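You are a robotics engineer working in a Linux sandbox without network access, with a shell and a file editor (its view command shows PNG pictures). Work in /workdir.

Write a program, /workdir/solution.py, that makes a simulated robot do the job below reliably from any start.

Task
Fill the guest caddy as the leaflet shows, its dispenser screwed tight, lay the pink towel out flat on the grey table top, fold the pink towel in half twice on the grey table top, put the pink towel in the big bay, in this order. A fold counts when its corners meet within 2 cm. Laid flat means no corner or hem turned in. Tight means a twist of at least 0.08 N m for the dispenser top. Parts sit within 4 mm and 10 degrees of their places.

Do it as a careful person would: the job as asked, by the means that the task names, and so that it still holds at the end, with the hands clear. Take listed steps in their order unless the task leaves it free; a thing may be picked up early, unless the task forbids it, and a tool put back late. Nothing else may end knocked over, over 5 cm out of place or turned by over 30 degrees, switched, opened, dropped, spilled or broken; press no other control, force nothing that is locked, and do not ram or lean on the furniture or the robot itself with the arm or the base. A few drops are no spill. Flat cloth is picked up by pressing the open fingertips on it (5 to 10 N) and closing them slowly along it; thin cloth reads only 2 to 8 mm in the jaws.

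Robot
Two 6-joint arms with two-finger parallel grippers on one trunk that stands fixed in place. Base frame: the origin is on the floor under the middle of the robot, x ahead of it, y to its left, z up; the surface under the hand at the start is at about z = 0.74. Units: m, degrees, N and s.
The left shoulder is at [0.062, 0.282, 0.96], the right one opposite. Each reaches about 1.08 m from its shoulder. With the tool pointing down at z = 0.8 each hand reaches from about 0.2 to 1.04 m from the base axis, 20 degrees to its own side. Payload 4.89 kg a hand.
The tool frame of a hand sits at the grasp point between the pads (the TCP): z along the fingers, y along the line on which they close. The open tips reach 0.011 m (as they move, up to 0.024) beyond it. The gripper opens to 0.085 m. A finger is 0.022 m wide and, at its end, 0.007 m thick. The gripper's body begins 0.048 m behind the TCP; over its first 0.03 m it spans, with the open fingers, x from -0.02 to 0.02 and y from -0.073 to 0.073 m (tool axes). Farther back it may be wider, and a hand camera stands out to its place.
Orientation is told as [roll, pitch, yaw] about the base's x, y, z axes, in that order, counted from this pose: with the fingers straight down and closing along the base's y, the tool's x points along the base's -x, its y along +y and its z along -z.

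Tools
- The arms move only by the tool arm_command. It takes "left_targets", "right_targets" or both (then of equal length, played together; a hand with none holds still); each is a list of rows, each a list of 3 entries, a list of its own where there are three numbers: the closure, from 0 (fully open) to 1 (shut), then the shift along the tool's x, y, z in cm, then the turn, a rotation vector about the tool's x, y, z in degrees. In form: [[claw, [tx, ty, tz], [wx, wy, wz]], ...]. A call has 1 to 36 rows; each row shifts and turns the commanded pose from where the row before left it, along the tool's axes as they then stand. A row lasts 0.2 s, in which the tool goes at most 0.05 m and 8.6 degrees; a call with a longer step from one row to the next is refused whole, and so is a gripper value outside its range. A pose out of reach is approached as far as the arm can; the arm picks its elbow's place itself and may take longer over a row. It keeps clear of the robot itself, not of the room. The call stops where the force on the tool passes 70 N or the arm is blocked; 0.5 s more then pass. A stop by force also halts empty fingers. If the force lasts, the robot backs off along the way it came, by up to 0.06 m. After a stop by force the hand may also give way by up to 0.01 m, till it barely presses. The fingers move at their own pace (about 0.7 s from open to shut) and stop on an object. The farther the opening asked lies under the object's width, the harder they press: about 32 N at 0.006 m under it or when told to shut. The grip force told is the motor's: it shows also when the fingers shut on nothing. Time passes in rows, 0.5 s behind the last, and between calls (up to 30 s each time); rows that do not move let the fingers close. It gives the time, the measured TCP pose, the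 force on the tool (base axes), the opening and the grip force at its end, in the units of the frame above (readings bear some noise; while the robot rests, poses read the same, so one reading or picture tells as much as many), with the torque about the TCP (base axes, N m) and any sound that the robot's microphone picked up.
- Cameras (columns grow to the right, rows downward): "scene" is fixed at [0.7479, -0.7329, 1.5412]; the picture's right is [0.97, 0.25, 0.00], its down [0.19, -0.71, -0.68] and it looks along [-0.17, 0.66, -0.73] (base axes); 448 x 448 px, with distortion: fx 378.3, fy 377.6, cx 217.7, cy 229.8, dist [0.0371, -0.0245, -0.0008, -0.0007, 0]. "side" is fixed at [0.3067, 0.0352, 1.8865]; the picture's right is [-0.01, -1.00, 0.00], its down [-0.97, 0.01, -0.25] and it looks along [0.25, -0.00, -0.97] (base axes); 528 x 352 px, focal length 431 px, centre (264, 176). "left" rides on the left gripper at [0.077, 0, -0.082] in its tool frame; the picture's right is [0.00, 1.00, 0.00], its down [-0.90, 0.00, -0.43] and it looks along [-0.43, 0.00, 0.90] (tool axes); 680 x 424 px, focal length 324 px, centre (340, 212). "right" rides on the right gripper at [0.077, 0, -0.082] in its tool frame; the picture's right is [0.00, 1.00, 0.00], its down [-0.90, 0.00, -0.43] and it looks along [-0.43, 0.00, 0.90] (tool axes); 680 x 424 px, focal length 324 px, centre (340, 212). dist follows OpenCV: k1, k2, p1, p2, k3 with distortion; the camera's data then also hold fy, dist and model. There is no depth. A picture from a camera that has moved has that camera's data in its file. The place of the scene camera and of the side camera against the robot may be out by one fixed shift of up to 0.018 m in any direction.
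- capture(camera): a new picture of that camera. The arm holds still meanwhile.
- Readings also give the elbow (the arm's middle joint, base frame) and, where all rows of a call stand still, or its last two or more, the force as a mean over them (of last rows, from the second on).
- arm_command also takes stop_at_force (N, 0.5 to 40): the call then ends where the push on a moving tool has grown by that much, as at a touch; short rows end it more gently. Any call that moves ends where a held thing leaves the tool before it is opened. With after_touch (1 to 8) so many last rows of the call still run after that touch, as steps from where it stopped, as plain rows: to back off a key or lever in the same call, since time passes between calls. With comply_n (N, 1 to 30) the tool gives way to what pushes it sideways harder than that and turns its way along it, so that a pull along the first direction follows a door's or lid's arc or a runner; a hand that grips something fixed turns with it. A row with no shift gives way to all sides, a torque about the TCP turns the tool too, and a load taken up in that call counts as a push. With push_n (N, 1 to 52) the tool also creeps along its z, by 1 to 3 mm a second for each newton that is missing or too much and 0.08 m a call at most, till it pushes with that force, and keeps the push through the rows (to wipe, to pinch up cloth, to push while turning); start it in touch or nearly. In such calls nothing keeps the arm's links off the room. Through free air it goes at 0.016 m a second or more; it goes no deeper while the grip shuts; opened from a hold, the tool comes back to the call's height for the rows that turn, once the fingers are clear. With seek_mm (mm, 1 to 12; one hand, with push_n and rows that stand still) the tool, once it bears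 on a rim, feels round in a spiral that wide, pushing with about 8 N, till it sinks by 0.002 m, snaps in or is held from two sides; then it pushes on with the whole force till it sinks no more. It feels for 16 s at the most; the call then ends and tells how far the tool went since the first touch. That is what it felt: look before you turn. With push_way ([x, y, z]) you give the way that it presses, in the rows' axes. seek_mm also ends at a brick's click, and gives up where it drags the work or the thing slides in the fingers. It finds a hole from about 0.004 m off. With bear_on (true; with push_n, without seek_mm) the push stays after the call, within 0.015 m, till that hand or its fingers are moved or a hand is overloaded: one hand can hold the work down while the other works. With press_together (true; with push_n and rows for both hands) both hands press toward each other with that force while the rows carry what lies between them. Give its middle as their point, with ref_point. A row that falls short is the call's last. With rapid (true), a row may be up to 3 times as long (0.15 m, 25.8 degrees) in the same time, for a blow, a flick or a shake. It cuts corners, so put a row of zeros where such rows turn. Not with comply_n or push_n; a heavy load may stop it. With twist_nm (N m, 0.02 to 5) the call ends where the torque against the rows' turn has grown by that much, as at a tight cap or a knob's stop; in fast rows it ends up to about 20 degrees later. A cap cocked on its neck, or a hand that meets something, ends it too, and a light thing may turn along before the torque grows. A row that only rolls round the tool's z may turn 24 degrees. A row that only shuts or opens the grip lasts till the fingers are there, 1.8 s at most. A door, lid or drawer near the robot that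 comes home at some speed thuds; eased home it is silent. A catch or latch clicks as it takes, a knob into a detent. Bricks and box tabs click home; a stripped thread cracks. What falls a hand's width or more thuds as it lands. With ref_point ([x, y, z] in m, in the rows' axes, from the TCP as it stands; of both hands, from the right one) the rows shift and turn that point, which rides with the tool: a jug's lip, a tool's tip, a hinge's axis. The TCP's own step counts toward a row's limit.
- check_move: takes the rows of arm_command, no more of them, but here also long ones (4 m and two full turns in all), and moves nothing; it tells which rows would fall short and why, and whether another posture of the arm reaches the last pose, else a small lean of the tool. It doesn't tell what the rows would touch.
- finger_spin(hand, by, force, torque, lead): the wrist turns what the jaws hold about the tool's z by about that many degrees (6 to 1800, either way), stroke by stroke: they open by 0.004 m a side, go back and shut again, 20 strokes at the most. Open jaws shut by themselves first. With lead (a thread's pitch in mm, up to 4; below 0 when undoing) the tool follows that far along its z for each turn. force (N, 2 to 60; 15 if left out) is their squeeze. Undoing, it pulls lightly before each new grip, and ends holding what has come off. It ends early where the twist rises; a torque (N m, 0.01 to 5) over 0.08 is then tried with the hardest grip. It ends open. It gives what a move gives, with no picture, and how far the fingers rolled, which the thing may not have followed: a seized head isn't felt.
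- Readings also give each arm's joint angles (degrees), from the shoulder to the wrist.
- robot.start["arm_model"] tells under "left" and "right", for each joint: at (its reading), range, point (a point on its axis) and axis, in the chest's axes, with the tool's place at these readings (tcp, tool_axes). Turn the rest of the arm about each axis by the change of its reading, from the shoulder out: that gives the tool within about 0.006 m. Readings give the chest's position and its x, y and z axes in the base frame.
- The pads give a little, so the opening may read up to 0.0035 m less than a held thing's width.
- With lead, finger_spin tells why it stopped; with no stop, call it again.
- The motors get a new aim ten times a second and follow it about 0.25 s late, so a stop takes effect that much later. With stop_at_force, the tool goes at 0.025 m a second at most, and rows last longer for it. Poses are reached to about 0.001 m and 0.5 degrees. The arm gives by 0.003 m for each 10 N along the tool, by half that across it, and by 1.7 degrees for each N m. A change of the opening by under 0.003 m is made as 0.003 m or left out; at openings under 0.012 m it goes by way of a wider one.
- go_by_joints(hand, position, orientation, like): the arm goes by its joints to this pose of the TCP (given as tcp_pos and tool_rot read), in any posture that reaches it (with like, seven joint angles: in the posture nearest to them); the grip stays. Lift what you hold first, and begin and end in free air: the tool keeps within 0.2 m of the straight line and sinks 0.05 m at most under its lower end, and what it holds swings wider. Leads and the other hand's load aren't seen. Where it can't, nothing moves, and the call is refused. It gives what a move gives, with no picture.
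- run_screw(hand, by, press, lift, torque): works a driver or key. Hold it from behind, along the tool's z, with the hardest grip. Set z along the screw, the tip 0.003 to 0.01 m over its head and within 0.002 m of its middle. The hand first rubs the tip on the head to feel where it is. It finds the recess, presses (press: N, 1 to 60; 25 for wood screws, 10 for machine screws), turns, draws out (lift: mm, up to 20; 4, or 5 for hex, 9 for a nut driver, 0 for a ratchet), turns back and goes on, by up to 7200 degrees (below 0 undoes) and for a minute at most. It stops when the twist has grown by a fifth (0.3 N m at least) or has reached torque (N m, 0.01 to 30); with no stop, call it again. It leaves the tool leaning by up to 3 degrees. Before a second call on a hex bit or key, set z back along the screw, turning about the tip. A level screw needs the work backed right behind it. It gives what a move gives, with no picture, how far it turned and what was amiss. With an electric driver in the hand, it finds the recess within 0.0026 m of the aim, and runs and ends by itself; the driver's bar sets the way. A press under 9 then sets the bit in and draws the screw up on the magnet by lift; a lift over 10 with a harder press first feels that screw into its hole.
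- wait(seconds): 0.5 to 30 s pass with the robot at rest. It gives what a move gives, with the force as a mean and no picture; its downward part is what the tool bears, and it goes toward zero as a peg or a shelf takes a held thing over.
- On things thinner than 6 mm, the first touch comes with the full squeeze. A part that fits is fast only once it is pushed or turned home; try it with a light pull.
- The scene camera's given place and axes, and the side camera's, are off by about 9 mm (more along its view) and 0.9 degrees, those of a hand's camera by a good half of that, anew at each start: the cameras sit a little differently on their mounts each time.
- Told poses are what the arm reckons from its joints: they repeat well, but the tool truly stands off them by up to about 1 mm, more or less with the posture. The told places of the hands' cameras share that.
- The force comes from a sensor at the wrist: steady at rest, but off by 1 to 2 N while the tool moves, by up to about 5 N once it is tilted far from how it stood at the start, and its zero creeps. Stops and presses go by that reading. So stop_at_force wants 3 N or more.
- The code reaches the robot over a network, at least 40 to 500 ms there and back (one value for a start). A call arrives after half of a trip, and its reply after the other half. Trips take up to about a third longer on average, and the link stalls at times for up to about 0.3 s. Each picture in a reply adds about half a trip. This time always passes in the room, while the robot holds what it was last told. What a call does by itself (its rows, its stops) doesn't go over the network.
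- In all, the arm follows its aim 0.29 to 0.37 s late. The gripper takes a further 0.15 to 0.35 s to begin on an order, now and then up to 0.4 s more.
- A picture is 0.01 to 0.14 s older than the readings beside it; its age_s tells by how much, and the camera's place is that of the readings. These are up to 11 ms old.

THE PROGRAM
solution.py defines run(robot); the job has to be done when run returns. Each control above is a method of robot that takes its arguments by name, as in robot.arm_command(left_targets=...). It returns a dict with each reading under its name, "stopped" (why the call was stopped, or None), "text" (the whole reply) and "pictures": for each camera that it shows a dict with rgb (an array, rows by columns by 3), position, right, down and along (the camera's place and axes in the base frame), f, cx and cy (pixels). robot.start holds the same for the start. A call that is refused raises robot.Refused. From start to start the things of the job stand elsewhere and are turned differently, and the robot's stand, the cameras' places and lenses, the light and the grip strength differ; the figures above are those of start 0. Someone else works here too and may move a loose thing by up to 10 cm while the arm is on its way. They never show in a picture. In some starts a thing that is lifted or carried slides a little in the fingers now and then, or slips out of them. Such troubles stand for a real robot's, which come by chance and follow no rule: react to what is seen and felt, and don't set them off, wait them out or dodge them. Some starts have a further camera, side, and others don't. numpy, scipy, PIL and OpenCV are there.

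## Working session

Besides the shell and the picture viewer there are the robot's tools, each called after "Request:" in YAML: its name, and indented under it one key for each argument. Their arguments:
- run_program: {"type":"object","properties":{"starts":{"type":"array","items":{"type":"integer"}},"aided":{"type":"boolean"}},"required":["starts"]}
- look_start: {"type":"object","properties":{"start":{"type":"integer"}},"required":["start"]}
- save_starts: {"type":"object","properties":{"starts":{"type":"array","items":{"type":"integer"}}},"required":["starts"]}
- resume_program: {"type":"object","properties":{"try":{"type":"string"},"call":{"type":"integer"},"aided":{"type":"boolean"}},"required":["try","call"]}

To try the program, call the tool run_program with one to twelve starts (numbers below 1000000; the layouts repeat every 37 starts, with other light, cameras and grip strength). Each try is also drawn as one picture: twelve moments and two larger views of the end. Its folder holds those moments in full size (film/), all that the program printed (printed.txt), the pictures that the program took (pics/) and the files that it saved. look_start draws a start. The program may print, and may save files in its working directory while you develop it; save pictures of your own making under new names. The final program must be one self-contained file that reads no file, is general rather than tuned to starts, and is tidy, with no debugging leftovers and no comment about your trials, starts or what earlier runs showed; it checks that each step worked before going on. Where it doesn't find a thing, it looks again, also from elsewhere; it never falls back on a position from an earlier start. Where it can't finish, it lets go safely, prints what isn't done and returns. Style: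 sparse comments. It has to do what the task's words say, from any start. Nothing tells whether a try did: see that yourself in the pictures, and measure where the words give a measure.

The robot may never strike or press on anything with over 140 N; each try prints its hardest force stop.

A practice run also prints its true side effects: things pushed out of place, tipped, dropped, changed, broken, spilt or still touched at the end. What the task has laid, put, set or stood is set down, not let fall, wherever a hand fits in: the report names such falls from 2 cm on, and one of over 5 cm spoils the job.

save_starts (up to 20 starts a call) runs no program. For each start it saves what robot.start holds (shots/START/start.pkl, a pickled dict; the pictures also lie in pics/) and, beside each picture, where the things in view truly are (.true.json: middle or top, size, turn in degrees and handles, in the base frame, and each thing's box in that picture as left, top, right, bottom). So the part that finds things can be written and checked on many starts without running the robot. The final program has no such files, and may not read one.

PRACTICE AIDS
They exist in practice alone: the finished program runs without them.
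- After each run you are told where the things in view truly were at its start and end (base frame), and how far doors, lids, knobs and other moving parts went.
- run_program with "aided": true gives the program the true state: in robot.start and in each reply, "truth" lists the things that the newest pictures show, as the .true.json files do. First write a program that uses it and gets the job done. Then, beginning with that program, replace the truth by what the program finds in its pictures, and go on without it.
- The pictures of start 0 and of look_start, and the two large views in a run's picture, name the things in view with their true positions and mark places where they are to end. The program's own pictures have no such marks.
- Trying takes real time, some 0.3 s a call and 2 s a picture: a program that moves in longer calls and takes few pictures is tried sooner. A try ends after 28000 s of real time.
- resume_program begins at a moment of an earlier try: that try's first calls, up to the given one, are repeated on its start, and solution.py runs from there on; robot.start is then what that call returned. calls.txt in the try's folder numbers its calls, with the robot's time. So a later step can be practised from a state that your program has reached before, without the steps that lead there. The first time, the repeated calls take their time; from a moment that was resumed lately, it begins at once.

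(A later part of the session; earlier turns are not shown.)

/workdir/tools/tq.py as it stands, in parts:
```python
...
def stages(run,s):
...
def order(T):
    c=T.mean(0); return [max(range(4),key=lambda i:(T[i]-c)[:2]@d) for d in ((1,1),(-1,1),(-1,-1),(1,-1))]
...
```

Request:
run_program:
  starts: [17,54,91,128,165,202,16,53,90,33,70,107]
  aided: true

```text
start 17: the program ran to its end; ended at 275 s after 104 calls; force stops 0; side effects: none; picture: runs/025_start17/film.png
truly, at the start (base frame, m): square dispenser bottle middle [0.724, -0.418, 0.765], turned -95.0 degrees; round guest jar middle [0.5, -0.495, 0.779], turned 90.0 degrees; wooden jar lid middle [0.505, -0.405, 0.763], turned 90.0 degrees; oblong soap holder middle [0.47, -0.654, 0.751], turned 77.0 degrees; yellow guest soap middle [0.37, -0.403, 0.764], turned -51.0 degrees; dispenser top middle [0.696, -0.515, 0.754], turned -3.0 degrees; pink towel middle [0.528, -0.225, 0.759], its own corners [[0.567, -0.34, 0.745], [0.612, -0.237, 0.751], [0.643, -0.104, 0.743], [0.534, -0.307, 0.8]], 30% lying open; grey table top top [0.695, -0.1, 0.74], turned -90.0 degrees; big bay top [0.495, 0.136, 0.746], turned -90.0 degrees; guest caddy middle [0.495, 0.18, 0.755], turned -90.0 degrees; guest set board middle [0.495, -0.45, 0.782], turned -90.0 degrees; blue t-shirt middle [0.683, -0.706, 0.772], its own corners (two of the hem, then the upper outer ends) [[0.604, -0.71, 0.741], [0.676, -0.702, 0.741], [0.732, -0.804, 0.741], [0.628, -0.629, 0.741]], the middle of its top edge [0.767, -0.729, 0.745], 21% lying open
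truly, at the end (base frame, m): square dispenser bottle middle [0.724, -0.418, 0.765], turned -95.0 degrees; round guest jar middle [0.5, -0.524, 0.779], turned 90.0 degrees; wooden jar lid middle [0.504, -0.434, 0.763], turned 90.0 degrees; oblong soap holder middle [0.47, -0.654, 0.751], turned 77.0 degrees; yellow guest soap middle [0.369, -0.432, 0.764], turned -51.0 degrees; dispenser top middle [0.687, -0.521, 0.755], turned 40.0 degrees; pink towel middle [0.499, 0.179, 0.758], its own corners [[0.591, 0.113, 0.754], [0.595, 0.116, 0.749], [0.61, 0.134, 0.749], [0.599, 0.125, 0.769]], 27% lying open; grey table top top [0.695, -0.1, 0.74], turned -90.0 degrees; big bay top [0.495, 0.17, 0.746], turned -90.0 degrees; guest set board middle [0.495, -0.479, 0.782], turned -90.0 degrees; guest caddy middle [0.495, 0.214, 0.755], turned -90.0 degrees; blue t-shirt middle [0.683, -0.706, 0.772], its own corners (two of the hem, then the upper outer ends) [[0.604, -0.71, 0.741], [0.676, -0.702, 0.741], [0.732, -0.804, 0.741], [0.628, -0.629, 0.741]], the middle of its top edge [0.767, -0.729, 0.745], 21% lying open; caddy leaflet middle [0.882, -0.068, 0.873], turned -95.0 degrees

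start 54: the program ran to its end; ended at 242 s after 98 calls; force stops 0; side effects: none; picture: runs/025_start54/film.png
truly, at the start (base frame, m): square dispenser bottle middle [0.724, -0.418, 0.765], turned -95.0 degrees; round guest jar middle [0.5, -0.495, 0.779], turned 90.0 degrees; wooden jar lid middle [0.505, -0.405, 0.763], turned 90.0 degrees; oblong soap holder middle [0.47, -0.654, 0.751], turned 77.0 degrees; yellow guest soap middle [0.37, -0.403, 0.764], turned -51.0 degrees; dispenser top middle [0.696, -0.515, 0.754], turned -3.0 degrees; pink towel middle [0.528, -0.225, 0.759], its own corners [[0.567, -0.34, 0.745], [0.612, -0.237, 0.751], [0.643, -0.104, 0.743], [0.534, -0.307, 0.8]], 30% lying open; grey table top top [0.695, -0.1, 0.74], turned -90.0 degrees; big bay top [0.495, 0.136, 0.746], turned -90.0 degrees; caddy leaflet middle [0.882, -0.068, 0.873], turned -95.0 degrees; guest caddy middle [0.495, 0.18, 0.755], turned -90.0 degrees; guest set board middle [0.495, -0.45, 0.782], turned -90.0 degrees
truly, at the end (base frame, m): square dispenser bottle middle [0.724, -0.418, 0.765], turned -95.0 degrees; round guest jar middle [0.5, -0.525, 0.779], turned 90.0 degrees; wooden jar lid middle [0.577, -0.481, 0.763], turned 93.0 degrees; oblong soap holder middle [0.47, -0.654, 0.751], turned 77.0 degrees; yellow guest soap middle [0.37, -0.433, 0.764], turned -51.0 degrees; dispenser top middle [0.687, -0.518, 0.755], turned 57.0 degrees; pink towel middle [0.494, 0.184, 0.758], its own corners [[0.588, 0.115, 0.76], [0.589, 0.119, 0.755], [0.591, 0.119, 0.749], [0.598, 0.131, 0.769]], 26% lying open; grey table top top [0.695, -0.1, 0.74], turned -90.0 degrees; big bay top [0.494, 0.17, 0.746], turned -90.0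 degrees; guest set board middle [0.495, -0.48, 0.782], turned -90.0 degrees; guest caddy middle [0.494, 0.214, 0.755], turned -90.0 degrees; blue t-shirt middle [0.683, -0.706, 0.772], its own corners (two of the hem, then the upper outer ends) [[0.604, -0.71, 0.741], [0.676, -0.702, 0.741], [0.732, -0.804, 0.741], [0.628, -0.629, 0.741]], the middle of its top edge [0.767, -0.729, 0.745], 21% lying open; caddy leaflet middle [0.882, -0.068, 0.873], turned -95.0 degrees

start 91: the program ran to its end; ended at 259 s after 103 calls; force stops 0; side effects: none; picture: runs/025_start91/film.png
truly, at the start (base frame, m): square dispenser bottle middle [0.724, -0.418, 0.765], turned -95.0 degrees; round guest jar middle [0.5, -0.495, 0.779], turned 90.0 degrees; wooden jar lid middle [0.505, -0.405, 0.763], turned 90.0 degrees; oblong soap holder middle [0.47, -0.654, 0.751], turned 77.0 degrees; yellow guest soap middle [0.37, -0.403, 0.764], turned -51.0 degrees; dispenser top middle [0.696, -0.515, 0.754], turned -3.0 degrees; pink towel middle [0.528, -0.225, 0.759], its own corners [[0.567, -0.34, 0.745], [0.612, -0.237, 0.751], [0.643, -0.104, 0.743], [0.534, -0.307, 0.8]], 30% lying open; grey table top top [0.695, -0.1, 0.74], turned -90.0 degrees; big bay top [0.495, 0.136, 0.746], turned -90.0 degrees; guest caddy middle [0.495, 0.18, 0.755], turned -90.0 degrees; caddy leaflet middle [0.882, -0.068, 0.873], turned -95.0 degrees; guest set board middle [0.495, -0.45, 0.782], turned -90.0 degrees
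truly, at the end (base frame, m): square dispenser bottle middle [0.724, -0.418, 0.765], turned -95.0 degrees; round guest jar middle [0.5, -0.524, 0.779], turned 90.0 degrees; wooden jar lid middle [0.505, -0.434, 0.763], turned 90.0 degrees; oblong soap holder middle [0.47, -0.654, 0.751], turned 77.0 degrees; yellow guest soap middle [0.37, -0.432, 0.764], turned -51.0 degrees; dispenser top middle [0.691, -0.524, 0.751], turned -29.0 degrees; pink towel middle [0.494, 0.183, 0.758], its own corners [[0.585, 0.11, 0.758], [0.588, 0.113, 0.749], [0.598, 0.132, 0.749], [0.59, 0.112, 0.767]], 26% lying open; grey table top top [0.695, -0.1, 0.74], turned -90.0 degrees; big bay top [0.495, 0.171, 0.746], turned -90.0 degrees; guest set board middle [0.495, -0.479, 0.782], turned -90.0 degrees; guest caddy middle [0.495, 0.215, 0.755], turned -90.0 degrees; blue t-shirt middle [0.683, -0.706, 0.772], its own corners (two of the hem, then the upper outer ends) [[0.604, -0.71, 0.741], [0.676, -0.702, 0.741], [0.732, -0.804, 0.741], [0.628, -0.629, 0.741]], the middle of its top edge [0.767, -0.729, 0.745], 21% lying open; caddy leaflet middle [0.882, -0.068, 0.873], turned -95.0 degrees

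start 128: the program ran to its end; ended at 200 s after 81 calls; force stops 0; side effects: none; picture: runs/025_start128/film.png
truly, at the start (base frame, m): square dispenser bottle middle [0.724, -0.418, 0.765], turned -95.0 degrees; round guest jar middle [0.5, -0.495, 0.779], turned 90.0 degrees; wooden jar lid middle [0.505, -0.405, 0.763], turned 90.0 degrees; oblong soap holder middle [0.47, -0.654, 0.751], turned 77.0 degrees; yellow guest soap middle [0.37, -0.403, 0.764], turned -51.0 degrees; dispenser top middle [0.696, -0.515, 0.754], turned -3.0 degrees; pink towel middle [0.528, -0.225, 0.759], its own corners [[0.567, -0.34, 0.745], [0.612, -0.237, 0.751], [0.643, -0.104, 0.743], [0.534, -0.307, 0.8]], 30% lying open; grey table top top [0.695, -0.1, 0.74], turned -90.0 degrees; big bay top [0.495, 0.136, 0.746], turned -90.0 degrees; guest caddy middle [0.495, 0.18, 0.755], turned -90.0 degrees; guest set board middle [0.495, -0.45, 0.782], turned -90.0 degrees; caddy leaflet middle [0.882, -0.068, 0.873], turned -95.0 degrees
truly, at the end (base frame, m): square dispenser bottle middle [0.724, -0.418, 0.765], turned -95.0 degrees; round guest jar middle [0.5, -0.522, 0.779], turned 89.0 degrees; wooden jar lid middle [0.505, -0.433, 0.763], turned 90.0 degrees; oblong soap holder middle [0.47, -0.654, 0.751], turned 77.0 degrees; yellow guest soap middle [0.37, -0.429, 0.764], turned -52.0 degrees; dispenser top middle [0.687, -0.518, 0.755], turned 56.0 degrees; pink towel middle [0.504, -0.12, 0.746], its own corners [[0.64, -0.025, 0.743], [0.369, -0.031, 0.743], [0.361, -0.022, 0.75], [0.634, -0.014, 0.75]], 51% lying open; grey table top top [0.695, -0.1, 0.74], turned -90.0 degrees; big bay top [0.495, 0.171, 0.746], turned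 -90.0 degrees; guest caddy middle [0.495, 0.215, 0.755], turned -90.0 degrees; guest set board middle [0.495, -0.478, 0.782], turned -90.0 degrees; caddy leaflet middle [0.882, -0.068, 0.873], turned -95.0 degrees

start 165: the program ran to its end; ended at 305 s after 114 calls; force stops 0; side effects: none; picture: runs/025_start165/film.png
truly, at the start (base frame, m): square dispenser bottle middle [0.724, -0.418, 0.765], turned -95.0 degrees; round guest jar middle [0.5, -0.495, 0.779], turned 90.0 degrees; wooden jar lid middle [0.505, -0.405, 0.763], turned 90.0 degrees; oblong soap holder middle [0.47, -0.654, 0.751], turned 77.0 degrees; yellow guest soap middle [0.37, -0.403, 0.764], turned -51.0 degrees; dispenser top middle [0.696, -0.515, 0.754], turned -3.0 degrees; pink towel middle [0.528, -0.225, 0.759], its own corners [[0.567, -0.34, 0.745], [0.612, -0.237, 0.751], [0.643, -0.104, 0.743], [0.534, -0.307, 0.8]], 30% lying open; grey table top top [0.695, -0.1, 0.74], turned -90.0 degrees; big bay top [0.495, 0.136, 0.746], turned -90.0 degrees; guest set board middle [0.495, -0.45, 0.782], turned -90.0 degrees; caddy leaflet middle [0.882, -0.068, 0.873], turned -95.0 degrees; guest caddy middle [0.495, 0.18, 0.755], turned -90.0 degrees
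truly, at the end (base frame, m): square dispenser bottle middle [0.724, -0.418, 0.765], turned -95.0 degrees; round guest jar middle [0.5, -0.525, 0.779], turned 90.0 degrees; wooden jar lid middle [0.505, -0.435, 0.763], turned 90.0 degrees; oblong soap holder middle [0.47, -0.654, 0.751], turned 77.0 degrees; yellow guest soap middle [0.371, -0.433, 0.764], turned -52.0 degrees; dispenser top middle [0.687, -0.52, 0.755], turned 30.0 degrees; pink towel middle [0.499, 0.175, 0.758], its own corners [[0.602, 0.113, 0.761], [0.599, 0.114, 0.751], [0.6, 0.127, 0.749], [0.601, 0.123, 0.77]], 26% lying open; grey table top top [0.695, -0.1, 0.74], turned -90.0 degrees; big bay top [0.494, 0.17, 0.746], turned -90.0 degrees; guest set board middle [0.495, -0.48, 0.782], turned -90.0 degrees; guest caddy middle [0.495, 0.214, 0.755], turned -90.0 degrees; blue t-shirt middle [0.683, -0.706, 0.772], its own corners (two of the hem, then the upper outer ends) [[0.604, -0.71, 0.741], [0.676, -0.702, 0.741], [0.732, -0.804, 0.741], [0.628, -0.629, 0.741]], the middle of its top edge [0.767, -0.729, 0.745], 21% lying open; caddy leaflet middle [0.882, -0.068, 0.873], turned -95.0 degrees

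start 202: the program ran to its end; ended at 262 s after 92 calls; force stops 0; side effects: none; picture: runs/025_start202/film.png
truly, at the start (base frame, m): square dispenser bottle middle [0.724, -0.418, 0.765], turned -95.0 degrees; round guest jar middle [0.5, -0.495, 0.779], turned 90.0 degrees; wooden jar lid middle [0.505, -0.405, 0.763], turned 90.0 degrees; oblong soap holder middle [0.47, -0.654, 0.751], turned 77.0 degrees; yellow guest soap middle [0.37, -0.403, 0.764], turned -51.0 degrees; dispenser top middle [0.696, -0.515, 0.754], turned -3.0 degrees; pink towel middle [0.528, -0.225, 0.759], its own corners [[0.567, -0.34, 0.745], [0.612, -0.237, 0.751], [0.643, -0.104, 0.743], [0.534, -0.307, 0.8]], 30% lying open; grey table top top [0.695, -0.1, 0.74], turned -90.0 degrees; big bay top [0.495, 0.136, 0.746], turned -90.0 degrees; guest caddy middle [0.495, 0.18, 0.755], turned -90.0 degrees; caddy leaflet middle [0.882, -0.068, 0.873], turned -95.0 degrees; guest set board middle [0.495, -0.45, 0.782], turned -90.0 degrees
truly, at the end (base frame, m): square dispenser bottle middle [0.724, -0.418, 0.765], turned -95.0 degrees; round guest jar middle [0.499, -0.525, 0.779], turned 90.0 degrees; wooden jar lid middle [0.504, -0.436, 0.763], turned 90.0 degrees; oblong soap holder middle [0.47, -0.654, 0.751], turned 77.0 degrees; yellow guest soap middle [0.369, -0.433, 0.764], turned -52.0 degrees; dispenser top middle [0.686, -0.521, 0.755], turned 33.0 degrees; pink towel middle [0.498, 0.179, 0.758], its own corners [[0.591, 0.108, 0.76], [0.588, 0.111, 0.755], [0.603, 0.116, 0.749], [0.597, 0.12, 0.767]], 28% lying open; grey table top top [0.695, -0.1, 0.74], turned -90.0 degrees; big bay top [0.495, 0.17, 0.746], turned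 -90.0 degrees; guest set board middle [0.494, -0.48, 0.782], turned -90.0 degrees; guest caddy middle [0.495, 0.214, 0.755], turned -90.0 degrees; blue t-shirt middle [0.683, -0.706, 0.772], its own corners (two of the hem, then the upper outer ends) [[0.604, -0.71, 0.741], [0.676, -0.702, 0.741], [0.732, -0.804, 0.741], [0.628, -0.629, 0.741]], the middle of its top edge [0.767, -0.729, 0.745], 21% lying open; caddy leaflet middle [0.882, -0.068, 0.873], turned -95.0 degrees

start 16: the program ran to its end; ended at 240 s after 92 calls; force stops 0; side effects: none; picture: runs/025_start16/film.png
truly, at the start (base frame, m): square dispenser bottle middle [0.677, -0.445, 0.785], turned -70.0 degrees; round guest jar middle [0.439, -0.494, 0.779], turned 90.0 degrees; wooden jar lid middle [0.48, -0.404, 0.763], turned -134.0 degrees; oblong soap holder middle [0.372, -0.62, 0.751], turned -75.0 degrees; yellow guest soap middle [0.342, -0.426, 0.764], turned -107.0 degrees; dispenser top middle [0.569, -0.371, 0.774], turned 16.0 degrees; pink towel middle [0.477, -0.157, 0.76], its own corners [[0.499, -0.278, 0.744], [0.577, -0.151, 0.759], [0.609, -0.058, 0.744], [0.458, -0.243, 0.797]], 31% lying open; grey table top top [0.645, -0.1, 0.74], turned -90.0 degrees; big bay top [0.445, 0.136, 0.746], turned -90.0 degrees; caddy leaflet middle [0.743, -0.09, 0.873], turned -88.0 degrees; guest caddy middle [0.445, 0.18, 0.755], turned -90.0 degrees; guest set board middle [0.434, -0.449, 0.782], turned -90.0 degrees
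truly, at the end (base frame, m): square dispenser bottle middle [0.677, -0.445, 0.785], turned -70.0 degrees; round guest jar middle [0.439, -0.523, 0.779], turned 90.0 degrees; wooden jar lid middle [0.48, -0.434, 0.763], turned -134.0 degrees; oblong soap holder middle [0.372, -0.62, 0.751], turned -75.0 degrees; yellow guest soap middle [0.342, -0.455, 0.764], turned -108.0 degrees; dispenser top middle [0.567, -0.401, 0.774], turned 46.0 degrees; pink towel middle [0.446, 0.18, 0.758], its own corners [[0.54, 0.117, 0.761], [0.544, 0.121, 0.755], [0.549, 0.118, 0.749], [0.55, 0.129, 0.768]], 26% lying open; grey table top top [0.645, -0.1, 0.74], turned -90.0 degrees; big bay top [0.444, 0.171, 0.746], turned -90.0 degrees; guest set board middle [0.434, -0.479, 0.782], turned -90.0 degrees; guest caddy middle [0.445, 0.215, 0.755], turned -90.0 degrees; blue t-shirt middle [0.633, -0.706, 0.772], its own corners (two of the hem, then the upper outer ends) [[0.554, -0.71, 0.741], [0.626, -0.702, 0.741], [0.682, -0.804, 0.741], [0.578, -0.629, 0.741]], the middle of its top edge [0.717, -0.729, 0.745], 21% lying open; caddy leaflet middle [0.743, -0.09, 0.873], turned -88.0 degrees

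start 53: the program ran to its end; ended at 230 s after 90 calls; force stops 0; side effects: none; picture: runs/025_start53/film.png
truly, at the start (base frame, m): square dispenser bottle middle [0.677, -0.445, 0.785], turned -70.0 degrees; round guest jar middle [0.439, -0.494, 0.779], turned 90.0 degrees; wooden jar lid middle [0.48, -0.404, 0.763], turned -134.0 degrees; oblong soap holder middle [0.372, -0.62, 0.751], turned -75.0 degrees; yellow guest soap middle [0.342, -0.426, 0.764], turned -107.0 degrees; dispenser top middle [0.569, -0.371, 0.774], turned 16.0 degrees; pink towel middle [0.477, -0.157, 0.76], its own corners [[0.499, -0.278, 0.744], [0.577, -0.151, 0.759], [0.609, -0.058, 0.744], [0.458, -0.243, 0.797]], 31% lying open; grey table top top [0.645, -0.1, 0.74], turned -90.0 degrees; big bay top [0.445, 0.136, 0.746], turned -90.0 degrees; caddy leaflet middle [0.743, -0.09, 0.873], turned -88.0 degrees; guest caddy middle [0.445, 0.18, 0.755], turned -90.0 degrees; guest set board middle [0.434, -0.449, 0.782], turned -90.0 degrees
truly, at the end (base frame, m): square dispenser bottle middle [0.677, -0.445, 0.785], turned -70.0 degrees; round guest jar middle [0.439, -0.524, 0.779], turned 89.0 degrees; wooden jar lid middle [0.48, -0.435, 0.763], turned -134.0 degrees; oblong soap holder middle [0.372, -0.62, 0.751], turned -75.0 degrees; yellow guest soap middle [0.342, -0.456, 0.764], turned -108.0 degrees; dispenser top middle [0.567, -0.402, 0.774], turned 46.0 degrees; pink towel middle [0.471, -0.16, 0.745], its own corners [[0.338, -0.363, 0.743], [0.603, -0.362, 0.743], [0.554, 0.047, 0.743], [0.338, 0.041, 0.743]], 89% lying open; grey table top top [0.645, -0.1, 0.74], turned -90.0 degrees; big bay top [0.442, 0.184, 0.746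], turned -88.0 degrees; guest caddy middle [0.441, 0.228, 0.755], turned -88.0 degrees; caddy leaflet middle [0.743, -0.09, 0.873], turned -88.0 degrees

start 90: the program ran to its end; ended at 288 s after 114 calls; force stops 0; side effects: none; picture: runs/025_start90/film.png
truly, at the start (base frame, m): square dispenser bottle middle [0.677, -0.445, 0.785], turned -70.0 degrees; round guest jar middle [0.439, -0.494, 0.779], turned 90.0 degrees; wooden jar lid middle [0.48, -0.404, 0.763], turned -134.0 degrees; oblong soap holder middle [0.372, -0.62, 0.751], turned -75.0 degrees; yellow guest soap middle [0.342, -0.426, 0.764], turned -107.0 degrees; dispenser top middle [0.569, -0.371, 0.774], turned 16.0 degrees; pink towel middle [0.477, -0.157, 0.76], its own corners [[0.499, -0.278, 0.744], [0.577, -0.151, 0.759], [0.609, -0.058, 0.744], [0.458, -0.243, 0.797]], 31% lying open; grey table top top [0.645, -0.1, 0.74], turned -90.0 degrees; big bay top [0.445, 0.136, 0.746], turned -90.0 degrees; guest set board middle [0.434, -0.449, 0.782], turned -90.0 degrees; guest caddy middle [0.445, 0.18, 0.755], turned -90.0 degrees; blue t-shirt middle [0.633, -0.706, 0.772], its own corners (two of the hem, then the upper outer ends) [[0.554, -0.71, 0.741], [0.626, -0.702, 0.741], [0.682, -0.804, 0.741], [0.578, -0.629, 0.741]], the middle of its top edge [0.717, -0.729, 0.745], 21% lying open
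truly, at the end (base frame, m): square dispenser bottle middle [0.677, -0.445, 0.785], turned -70.0 degrees; round guest jar middle [0.44, -0.524, 0.779], turned 90.0 degrees; wooden jar lid middle [0.48, -0.434, 0.763], turned -134.0 degrees; oblong soap holder middle [0.372, -0.62, 0.751], turned -75.0 degrees; yellow guest soap middle [0.342, -0.456, 0.764], turned -107.0 degrees; dispenser top middle [0.567, -0.401, 0.774], turned 45.0 degrees; pink towel middle [0.449, 0.179, 0.758], its own corners [[0.55, 0.117, 0.758], [0.548, 0.123, 0.75], [0.559, 0.137, 0.749], [0.553, 0.128, 0.768]], 27% lying open; grey table top top [0.645, -0.1, 0.74], turned -90.0 degrees; big bay top [0.445, 0.171, 0.746], turned -90.0 degrees; guest set board middle [0.434, -0.479, 0.782], turned -90.0 degrees; guest caddy middle [0.445, 0.215, 0.755], turned -90.0 degrees; blue t-shirt middle [0.633, -0.706, 0.772], its own corners (two of the hem, then the upper outer ends) [[0.554, -0.71, 0.741], [0.626, -0.702, 0.741], [0.682, -0.804, 0.741], [0.578, -0.629, 0.741]], the middle of its top edge [0.717, -0.729, 0.745], 21% lying open; caddy leaflet middle [0.743, -0.09, 0.873], turned -88.0 degrees

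start 33: the program ran to its end; ended at 255 s after 103 calls; force stops 0; side effects: none; picture: runs/025_start33/film.png
truly, at the start (base frame, m): square dispenser bottle middle [0.522, -0.487, 0.794], turned 77.0 degrees; round guest jar middle [0.616, -0.445, 0.779], turned 93.0 degrees; wooden jar lid middle [0.616, -0.355, 0.763], turned 93.0 degrees; oblong soap holder middle [0.793, -0.347, 0.757], turned 65.0 degrees; yellow guest soap middle [0.698, -0.464, 0.764], turned -96.0 degrees; dispenser top middle [0.43, -0.325, 0.762], turned -155.0 degrees; pink towel middle [0.618, -0.184, 0.759], its own corners [[0.652, -0.306, 0.745], [0.736, -0.185, 0.743], [0.746, -0.079, 0.744], [0.601, -0.272, 0.794]], 32% lying open; grey table top top [0.795, -0.05, 0.74], turned -90.0 degrees; big bay top [0.595, 0.186, 0.746], turned -90.0 degrees; guest caddy middle [0.595, 0.23, 0.755], turned -90.0 degrees; guest set board middle [0.608, -0.401, 0.782], turned -87.0 degrees; caddy leaflet middle [0.907, -0.043, 0.873], turned -77.0 degrees
truly, at the end (base frame, m): square dispenser bottle middle [0.515, -0.507, 0.794], turned 72.0 degrees; round guest jar middle [0.611, -0.473, 0.779], turned 90.0 degrees; wooden jar lid middle [0.616, -0.383, 0.763], turned 90.0 degrees; oblong soap holder middle [0.79, -0.375, 0.757], turned 78.0 degrees; yellow guest soap middle [0.692, -0.495, 0.764], turned -98.0 degrees; dispenser top middle [0.438, -0.351, 0.76], turned -115.0 degrees; pink towel middle [0.593, 0.226, 0.759], its own corners [[0.688, 0.161, 0.763], [0.689, 0.161, 0.754], [0.692, 0.17, 0.75], [0.698, 0.172, 0.768]], 26% lying open; grey table top top [0.795, -0.05, 0.74], turned -90.0 degrees; big bay top [0.596, 0.22, 0.746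], turned -90.0 degrees; guest set board middle [0.606, -0.428, 0.782], turned -90.0 degrees; guest caddy middle [0.595, 0.264, 0.755], turned -90.0 degrees; blue t-shirt middle [0.783, -0.656, 0.772], its own corners (two of the hem, then the upper outer ends) [[0.704, -0.66, 0.741], [0.776, -0.652, 0.741], [0.832, -0.754, 0.741], [0.728, -0.579, 0.741]], the middle of its top edge [0.867, -0.679, 0.745], 21% lying open; caddy leaflet middle [0.907, -0.043, 0.873], turned -77.0 degrees

start 70: the program ran to its end; ended at 253 s after 103 calls; force stops 0; side effects: none; picture: runs/025_start70/film.png
truly, at the start (base frame, m): square dispenser bottle middle [0.522, -0.487, 0.794], turned 77.0 degrees; round guest jar middle [0.616, -0.445, 0.779], turned 93.0 degrees; wooden jar lid middle [0.616, -0.355, 0.763], turned 93.0 degrees; oblong soap holder middle [0.793, -0.347, 0.757], turned 65.0 degrees; yellow guest soap middle [0.698, -0.464, 0.764], turned -96.0 degrees; dispenser top middle [0.43, -0.325, 0.762], turned -155.0 degrees; pink towel middle [0.618, -0.184, 0.759], its own corners [[0.652, -0.306, 0.745], [0.736, -0.185, 0.743], [0.746, -0.079, 0.744], [0.601, -0.272, 0.794]], 32% lying open; grey table top top [0.795, -0.05, 0.74], turned -90.0 degrees; big bay top [0.595, 0.186, 0.746], turned -90.0 degrees; guest caddy middle [0.595, 0.23, 0.755], turned -90.0 degrees; guest set board middle [0.608, -0.401, 0.782], turned -87.0 degrees; caddy leaflet middle [0.907, -0.043, 0.873], turned -77.0 degrees
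truly, at the end (base frame, m): square dispenser bottle middle [0.514, -0.51, 0.794], turned 73.0 degrees; round guest jar middle [0.61, -0.475, 0.779], turned 90.0 degrees; wooden jar lid middle [0.615, -0.385, 0.763], turned 90.0 degrees; oblong soap holder middle [0.79, -0.377, 0.757], turned 77.0 degrees; yellow guest soap middle [0.691, -0.497, 0.764], turned -98.0 degrees; dispenser top middle [0.435, -0.355, 0.761], turned -130.0 degrees; pink towel middle [0.595, 0.231, 0.758], its own corners [[0.687, 0.157, 0.755], [0.689, 0.161, 0.75], [0.701, 0.18, 0.749], [0.695, 0.171, 0.767]], 28% lying open; grey table top top [0.795, -0.05, 0.74], turned -90.0 degrees; big bay top [0.595, 0.218, 0.746], turned -90.0 degrees; guest set board middle [0.605, -0.43, 0.782], turned -90.0 degrees; guest caddy middle [0.595, 0.262, 0.755], turned -90.0 degrees; blue t-shirt middle [0.783, -0.656, 0.772], its own corners (two of the hem, then the upper outer ends) [[0.704, -0.66, 0.741], [0.776, -0.652, 0.741], [0.832, -0.754, 0.741], [0.728, -0.579, 0.741]], the middle of its top edge [0.867, -0.679, 0.745], 21% lying open; caddy leaflet middle [0.907, -0.043, 0.873], turned -77.0 degrees

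start 107: the program ran to its end; ended at 273 s after 103 calls; force stops 0; side effects: none; picture: runs/025_start107/film.png
truly, at the start (base frame, m): square dispenser bottle middle [0.522, -0.487, 0.794], turned 77.0 degrees; round guest jar middle [0.616, -0.445, 0.779], turned 93.0 degrees; wooden jar lid middle [0.616, -0.355, 0.763], turned 93.0 degrees; oblong soap holder middle [0.793, -0.347, 0.757], turned 65.0 degrees; yellow guest soap middle [0.698, -0.464, 0.764], turned -96.0 degrees; dispenser top middle [0.43, -0.325, 0.762], turned -155.0 degrees; pink towel middle [0.618, -0.184, 0.759], its own corners [[0.652, -0.306, 0.745], [0.736, -0.185, 0.743], [0.746, -0.079, 0.744], [0.601, -0.272, 0.794]], 32% lying open; grey table top top [0.795, -0.05, 0.74], turned -90.0 degrees; big bay top [0.595, 0.186, 0.746], turned -90.0 degrees; guest caddy middle [0.595, 0.23, 0.755], turned -90.0 degrees; guest set board middle [0.608, -0.401, 0.782], turned -87.0 degrees; caddy leaflet middle [0.907, -0.043, 0.873], turned -77.0 degrees
truly, at the end (base frame, m): square dispenser bottle middle [0.515, -0.509, 0.794], turned 73.0 degrees; round guest jar middle [0.611, -0.473, 0.779], turned 90.0 degrees; wooden jar lid middle [0.616, -0.384, 0.763], turned 90.0 degrees; oblong soap holder middle [0.791, -0.375, 0.757], turned 78.0 degrees; yellow guest soap middle [0.693, -0.496, 0.764], turned -98.0 degrees; dispenser top middle [0.438, -0.352, 0.76], turned -117.0 degrees; pink towel middle [0.596, 0.23, 0.758], its own corners [[0.687, 0.152, 0.76], [0.688, 0.156, 0.751], [0.701, 0.176, 0.751], [0.695, 0.166, 0.767]], 28% lying open; grey table top top [0.795, -0.05, 0.74], turned -90.0 degrees; big bay top [0.596, 0.22, 0.746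], turned -90.0 degrees; guest set board middle [0.606, -0.429, 0.782], turned -90.0 degrees; guest caddy middle [0.596, 0.264, 0.755], turned -90.0 degrees; blue t-shirt middle [0.783, -0.656, 0.772], its own corners (two of the hem, then the upper outer ends) [[0.704, -0.66, 0.741], [0.776, -0.652, 0.741], [0.832, -0.754, 0.741], [0.728, -0.579, 0.741]], the middle of its top edge [0.867, -0.679, 0.745], 21% lying open; caddy leaflet middle [0.907, -0.043, 0.873], turned -77.0 degrees
```

```bash
cd /workdir; S="17 54 91 128 165 202 16 53 90 33 70 107"; python tools/tq.py 025 $S; python tools/tq2.py 025 $S | cut -c1-200; grep -h "pair" runs/025_start{17,54,91,165,16,33}/log.txt | cut -c1-80; grep "SHORT\|END\|FAILED" runs/025_*/log.txt | cut -c1-900
```

```text
17   far len 402 r off  -0.3 hang   1 res ( -3, 11) | near len 416 l off  -1.4 hang   0 res ( -5, 11)
54   far len 404 r off   1.5 hang   0 res ( -4, 11) | near len 417 l off   1.9 hang   0 res ( -5,  8)
91   far len 399 r off  -0.5 hang   0 res (  2,  8) | near len 416 l off   0.9 hang   1 res ( -2,  8)
128  far len 404 r off   0.8 hang   1 res ( -5, 12) | near len 415 l off   0.2 hang   1 res ( -8,  9)
165  far len 397 r off   1.7 hang  -4 res ( -3,  5) | near len 416 l off   2.4 hang  -3 res ( -3,  3)
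202  far len 403 r off   2.2 hang   2 res ( -5, 14) | near len 417 l off   1.4 hang   1 res ( -8,  7)
16   far len 399 l off  -0.2 hang   0 res ( -3, 16) | near len 415 r off   0.7 hang   0 res ( -4, 10)
90   far len 405 r off   0.3 hang  -2 res ( -3,  8) | near len 413 l off  -1.2 hang   4 res ( -5,  9)
33   far len 416 r off   0.6 hang  -1 res ( -3, 11) | near len 401 l off   3.6 hang   0 res ( -2,  7)
70   far len 418 l off  -0.8 hang  -1 res (  1, 13) | near len 404 r off   2.1 hang  -1 res (  0,  7)
107  far len 418 r off   0.3 hang  -1 res (  1,  5) | near len 400 l off  -0.0 hang   0 res (  3, 15)
17   off in/out   1   5  -2   2 gaps [9.2, 8.4, 9.2, 8.4] hang in   0 out   3 sum  25 res L1 (-22, 12) L3 (  1,  2) L4 (-14, 11) max 25
        stow gaps [12.0, 10.1, 11.5, 8.4]    hang -13  -3 -27 z2  45            res L1 (-18, 15) L3 (  3, -4) L4 ( -9,  4) max 28
54   off in/out   1   6   2   7 gaps [7.7, 7.9, 7.7, 7.9] hang in  -3 out   8 sum  29 res L1 (-22, 13) L3 (  3,  2) L4 (-17, 14) max 27
        stow gaps [9.1, 10.3, 8.9, 10.1]     hang  10   0 -28 z2  42            res L1 (  0,  2) L3 (  4, -1) L4 (-12,  9) max 18
91   off in/out   5   5   1   1 gaps [8.3, 8.3, 8.3, 8.3] hang in  -4 out   0 sum  18 res L1 (-25, 10) L3 (  7,  0) L4 (  4,  7) max 33
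        stow gaps [8.9, 9.9, 8.9, 9.6]       hang  -8  -1 -15 z2  37            res L1 (-19, 10) L3 (  3, -3) L4 (  1,  2) max 25
165  off in/out  -0   3  -2   1 gaps [7.6, 8.1, 7.6, 8.1] hang in  -3 out   1 sum  28 res L1 (-25,  6) L3 (  5,  2) L4 ( -7,  5) max 30
        stow gaps [13.2, 8.7, 9.2, 8.4]      hang  -5  -4 -28 z2  37            res L1 (-13,  1) L3 (  1,  3) L4 ( -9,  2) max 14
202  off in/out  -2   5   2   9 gaps [7.6, 8.4, 7.6, 8.4] hang in  -2 out   6 sum  32 res L1 (-22, 11) L3 (  6,  4) L4 ( -3, 12) max 28
        stow gaps [10.0, 12.0, 10.0, 10.8]   hang  -1  -1 -23 z2  37            res L1 ( -5, 15) L3 (  3,  3) L4 ( -9,  9) max 15
16   off in/out   2   6   1   5 gaps [9.1, 8.4, 8.7, 8.4] hang in  -1 out  11 sum  32 res L1 (-19, 11) L3 (  1,  2) L4 (-16, 17) max 23
        stow gaps [9.5, 12.5, 9.5, 11.8]     hang  14  -3 -26 z2  43            res L1 (  3,  5) L3 (  4, -4) L4 ( -8,  6) max 15
90   off in/out   1   5  -0   4 gaps [8.8, 8.5, 8.8, 8.5] hang in  -4 out  -2 sum  18 res L1 (-26, 11) L3 (  6,  2) L4 (  2,  5) max 33
        stow gaps [9.9, 10.5, 9.5, 8.5]      hang  -5   2 -18 z2  43            res L1 (-14, 11) L3 (  6,  2) L4 ( -5,  5) max 21
33   off in/out   4   6   7   9 gaps [9.1, 7.9, 9.1, 7.9] hang in  -1 out  -2 sum  21 res L1 (-28,  9) L3 (  4, -2) L4 (-13,  8) max 33
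        stow gaps [9.6, 10.8, 9.1, 9.1]      hang  -6 -12 -31 z2  31            res L1 ( -9,  3) L3 (  0, -1) L4 (-11,  9) max 14
70   off in/out   5   5   8   8 gaps [7.6, 9.2, 7.6, 9.2] hang in   0 out  -2 sum  26 res L1 (-35, 13) L3 (  8, -4) L4 ( -1,  7) max 46
        stow gaps [12.0, 11.2, 11.2, 10.0]   hang  -8  -1 -25 z2  34            res L1 (-19, 12) L3 (  4, -2) L4 (-10,  6) max 26
107  off in/out   6   4   2  -1 gaps [7.4, 7.4, 7.4, 7.4] hang in   3 out   2 sum  23 res L1 (-29, 16) L3 (  4,  4) L4 (  2, 12) max 35
        stow gaps [9.0, 9.7, 9.0, 9.4]       hang -10  -2 -25 z2  26            res L1 (-20, 13) L3 (  4, -1) L4 (-10,  7) max 27
 155 pair 0.488 0.059 False 4/-0/t0/r0 4/12/t0/r0
 197 pair 0.314 0.044 False -90/-0/t0/r45 90/0/t0/r45
 238 pair 1.444 0.055 True 91/-12/t22/r0 91/12/t22/r0
 129 pair 1.031 0.062 False 5/-12/t0/r24 5/0/t0/r40
 173 pair 1.355 0.039 False -90/-0/t0/r55 90/0/t0/r33
 206 pair 1.408 0.054 True 90/-12/t22/r0 90/12/t22/r0
 142 pair 0.383 0.070 False 1/-0/t0/r0 1/12/t0/r0
 187 pair 0.453 0.046 False -92/-0/t0/r45 88/0/t0/r45
 224 pair 1.468 0.058 True 89/-12/t22/r0 89/12/t22/r0
 182 pair 0.393 0.073 False -0/-0/t0/r0 -0/12/t0/r0
 226 pair 1.125 0.042 False -88/-0/t0/r55 92/0/t0/r33
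 267 pair 1.487 0.060 True 91/-12/t22/r0 91/12/t22/r0
 121 pair 0.375 0.086 True 4/12/t0/r0 4/-0/t0/r0
 165 pair 0.477 0.045 False -91/-0/t0/r45 89/0/t0/r45
 202 pair 1.490 0.054 True 91/-12/t22/r0 91/12/t22/r0
 139 pair 0.546 0.045 False 0/-12/t0/r40 0/0/t0/r40
 179 pair 0.631 0.041 False -89/-0/t0/r45 91/0/t0/r45
 218 pair 1.510 0.050 True 91/-12/t22/r0 91/12/t22/r0
runs/025_start128/log.txt: 197 END the cloth could not be pinched
runs/025_start53/log.txt: 230 END the towel could not be laid flat
```

```bash
cd /workdir; cat > tools/tq3.py <<'E'
import sys; sys.path.insert(0,'/workdir/tools')
from tq import *
for s in sys.argv[2:]:
    S=stages(sys.argv[1],s)
    if not S or 'after' not in S[0]: continue
    fl,nl,nr,fr=order(S[0]['before']); L1,L2,L3,L4=nl,nr,fr,fl
    a=S[0]; H,P,A=a['peek'][0],a['peek'][1],a['after']
    t='f1 hang %3d %3d laid %3d %3d rel %3d %3d'%(H[fr,2]-H[fl,2],H[nr,2]-H[nl,2],(P[fl]-P[fr])[1],(P[nl]-P[nr])[1],(A[fl]-A[fr])[1],(A[nl]-A[nr])[1])
    if len(S)>1 and 'after' in S[1]:
        a=S[1]; H,P,A=a['peek'][0],a['peek'][1],a['after']
        g=lambda X,k,s=1:' '.join('%3d'%(s*(X[i,k]-X[L2,k])) for i in (L1,L3,L4))
        t+=' | f2 hang '+g(H,2,-1)+' laid '+g(P,0)+' rel '+g(A,0)+' L2 moved %d'%(A[L2,0]-P[L2,0])
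    print(s.ljust(4),t)
E
S="17 54 91 128 165 202 16 53 90 33 70 107"; python tools/tq3.py 025 $S;  python tools/tq3.py 024 $S; tail -32 runs/025_start128/log.txt | cut -c1-170
```

```text
17   f1 hang   1   0 laid  11  11 rel  11  11 | f2 hang -11   0 -14 laid -22   1 -15 rel -22   1 -14 L2 moved 3
54   f1 hang   0   0 laid  10   7 rel  11   8 | f2 hang  -9   3 -17 laid -22   3 -18 rel -22   3 -17 L2 moved 4
91   f1 hang   0   1 laid   8   9 rel   8   8 | f2 hang  -7   4  -7 laid -26   7   4 rel -25   7   4 L2 moved 1
128  f1 hang   1   1 laid  11   9 rel  12   9
165  f1 hang  -4  -3 laid   4  12 rel   5   3 | f2 hang -12   3 -13 laid -25   4  -8 rel -25   5  -7 L2 moved 2
202  f1 hang   2   1 laid  13   8 rel  14   7 | f2 hang -12   2 -18 laid -22   6  -3 rel -22   6  -3 L2 moved 3
16   f1 hang   0   0 laid  15  10 rel  16  10 | f2 hang -10   1 -21 laid -19   1 -16 rel -19   1 -16 L2 moved 6
90   f1 hang  -2   4 laid   8   9 rel   8   9 | f2 hang  -8   4  -6 laid -26   6   2 rel -26   6   2 L2 moved 2
33   f1 hang  -1   0 laid  10   8 rel  11   7 | f2 hang -11   1  -9 laid -28   4 -14 rel -28   4 -13 L2 moved 7
70   f1 hang  -1  -1 laid  13   7 rel  13   7 | f2 hang -14   0 -12 laid -35   9  -1 rel -35   8  -1 L2 moved 2
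107  f1 hang  -1   0 laid   5  15 rel   5  15 | f2 hang -12  -3 -14 laid -28   5   2 rel -29   4   2 L2 moved 2
17   f1 hang -15  -1 laid -14   6 rel -13   7 | f2 hang -17 -28 -37 laid -33 -31 -31 rel -34 -34 -34 L2 moved 0
54   f1 hang   4 -15 laid  11  -9 rel  11  -9 | f2 hang  -7   6 -15 laid -20  12  -2 rel -19  12  -1 L2 moved -2
91   f1 hang   0 -15 laid  12  -8 rel  11  -9 | f2 hang  -3   2 -20 laid -15   5 -10 rel -15   4 -25 L2 moved -1
165  f1 hang  -2  -2 laid  12   7 rel  12   7 | f2 hang  -9  -5 -15 laid -24   2 -11 rel -23   1 -13 L2 moved -2
202  f1 hang   0 -35 laid   7 -31 rel   8 -31 | f2 hang   0 -39 -76 laid  -6 -33 -55 rel  -6 -33 -52 L2 moved 2
16   f1 hang   2 -15 laid  11  -9 rel  11  -9 | f2 hang  -7   0 -23 laid -25   7 -11 rel -25   6 -21 L2 moved -7
53   f1 hang   2 -35 laid  11 -29 rel  11 -29 | f2 hang  12  -3 -44 laid   0   5 -33 rel   1   5 -32 L2 moved -5
90   f1 hang -33 -18 laid -23 -10 rel -22 -12 | f2 hang -25 -30 -43 laid -46 -31 -32 rel -46 -31 -33 L2 moved -7
33   f1 hang -34   4 laid -29  14 rel -29  14 | f2 hang -74   0  -5 laid  -9  43  85 rel  -7  44  85 L2 moved -3
70   f1 hang   2 -37 laid  12 -30 rel  11 -30 | f2 hang  11  65  42 laid  -8  84  55 rel  -9  81  51 L2 moved -2
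107  f1 hang  -2   0 laid   6   7 rel   5   8
 114   four [[687.0,-344.0],[653.3,61.6],[416.6,-367.7],[380.7,52.1]]
 114 pair 0.775 0.039 False 3/-12/t0/r40 3/0/t0/r40
 138 pinch 47 c-1 l off [ 2.2 -1.3 -4.2] yaw 4 F [-0.9,-1.1,7.2] gap 6.4 
 138   at l [419.3,-157.0,744.7]
 138 pinch 47 c-1 r off [ 0.8  0.2 -3.8] yaw 4 F [0.4,-0.1,7.1] gap 6.9 
 138   at r [653.0,-141.0,743.0]
 139 carry l off [ 0.1  0.9 -3.6] yaw 4 F [-0.6,-0.6,-1.4] gap 6.0 
 139 carry r off [ 0.1  0.1 -3.2] yaw 4 F [0.2,-0.2,-0.7] gap 6.0 
 144 carry l off [ 0.5  0.1 -0.4] yaw -0 F [-0.7,-0.9,-1.4] gap 6.0 
 144 carry r off [-0.8  0.3 -0.7] yaw -0 F [0.5,-0.8,0.1] gap 6.0 
 144   Tp [[0.67,0.04,0.768],[0.399,0.04,0.768],[0.391,0.064,0.767],[0.666,0.059,0.767]] 0.090 0.974 sides [0.271,0.025,0.275,0.019]
 151 carry l off [ 0.3  1.1 -1.1] yaw 4 F [-3.8,-0.4,-1.1] gap 4.4 
 151 carry r off [ 0.8 -0.1  0.8] yaw 0 F [0.2,0.8,1.2] gap 6.0 
 151   Tp [[0.672,-0.029,0.743],[0.396,-0.028,0.743],[0.388,-0.019,0.749],[0.667,-0.018,0.75]] 0.520 0.761 sides [0.276,0.013,0.279,0.014]
 161 pic 12 r
 161   T [[0.672,-0.029,0.743],[0.396,-0.028,0.743],[0.388,-0.019,0.749],[0.667,-0.017,0.75]] 0.520 0.773 sides [0.276,0.013,0.279,0.015]
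 161   O [0.53,-0.121] 0.9 [0.287,0.215] area 0.533 whole  [0.388,-0.231]:0.8 [0.669,-0.222]:0.6 [0.669,-0.017]:1.1 [0.386,-0.018]:0.3
 161   four [[387.9,-230.7],[668.6,-222.1],[386.5,-18.4],[668.7,-16.9]]
 161 pair 0.689 0.039 False -90/-0/t0/r45 90/0/t0/r45
 176 pinch 50 c-1 l off [ 1.4 -0.2 -3.6] yaw -90 F [-0.2,-0.6,11.0] gap 29.7 stopped in row 4 (right hand): the held thing left the tool; the commanded pose is now the me
 176   at l [533.3,-45.8,746.8]
 176 pinch 50 c-1 r off [ 0.6  0.5 -4. ] yaw 90 F [0.3,0.0,11.3] gap 29.7 stopped in row 4 (right hand): the held thing left the tool; the commanded pose is now the measu
 176   at r [532.8,-203.8,746.4]
 186 pinch 59 c-1 l off [-0.2 -0.2 -3.1] yaw -90 F [-0.2,0.3,13.0] gap 44.4 stopped in row 3 (left hand): the held thing left the tool; the commanded pose is now the meas
 186   at l [531.5,-45.8,746.9]
 186 pinch 59 c-1 r off [ 1.1  0.2 -3.9] yaw 90 F [-0.4,-0.2,12.2] gap 43.2 stopped in row 3 (left hand): the held thing left the tool; the commanded pose is now the meas
 186   at r [533.3,-204.2,745.8]
 197 pinch 68 c-1 l off [ 1.9 -1.2 -1.8] yaw -90 F [0.4,-0.3,11.0] gap 44.9 stopped in row 3 (right hand): the held thing left the tool; the commanded pose is now the mea
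 197   at l [533.7,-46.9,746.0]
 197 pinch 68 c-1 r off [ 1.4  0.6 -3.2] yaw 90 F [-0.3,-0.7,15.5] gap 54.5 stopped in row 3 (right hand): the held thing left the tool; the commanded pose is now the mea
 197   at r [533.8,-203.7,746.6]
 197 END the cloth could not be pinched
```

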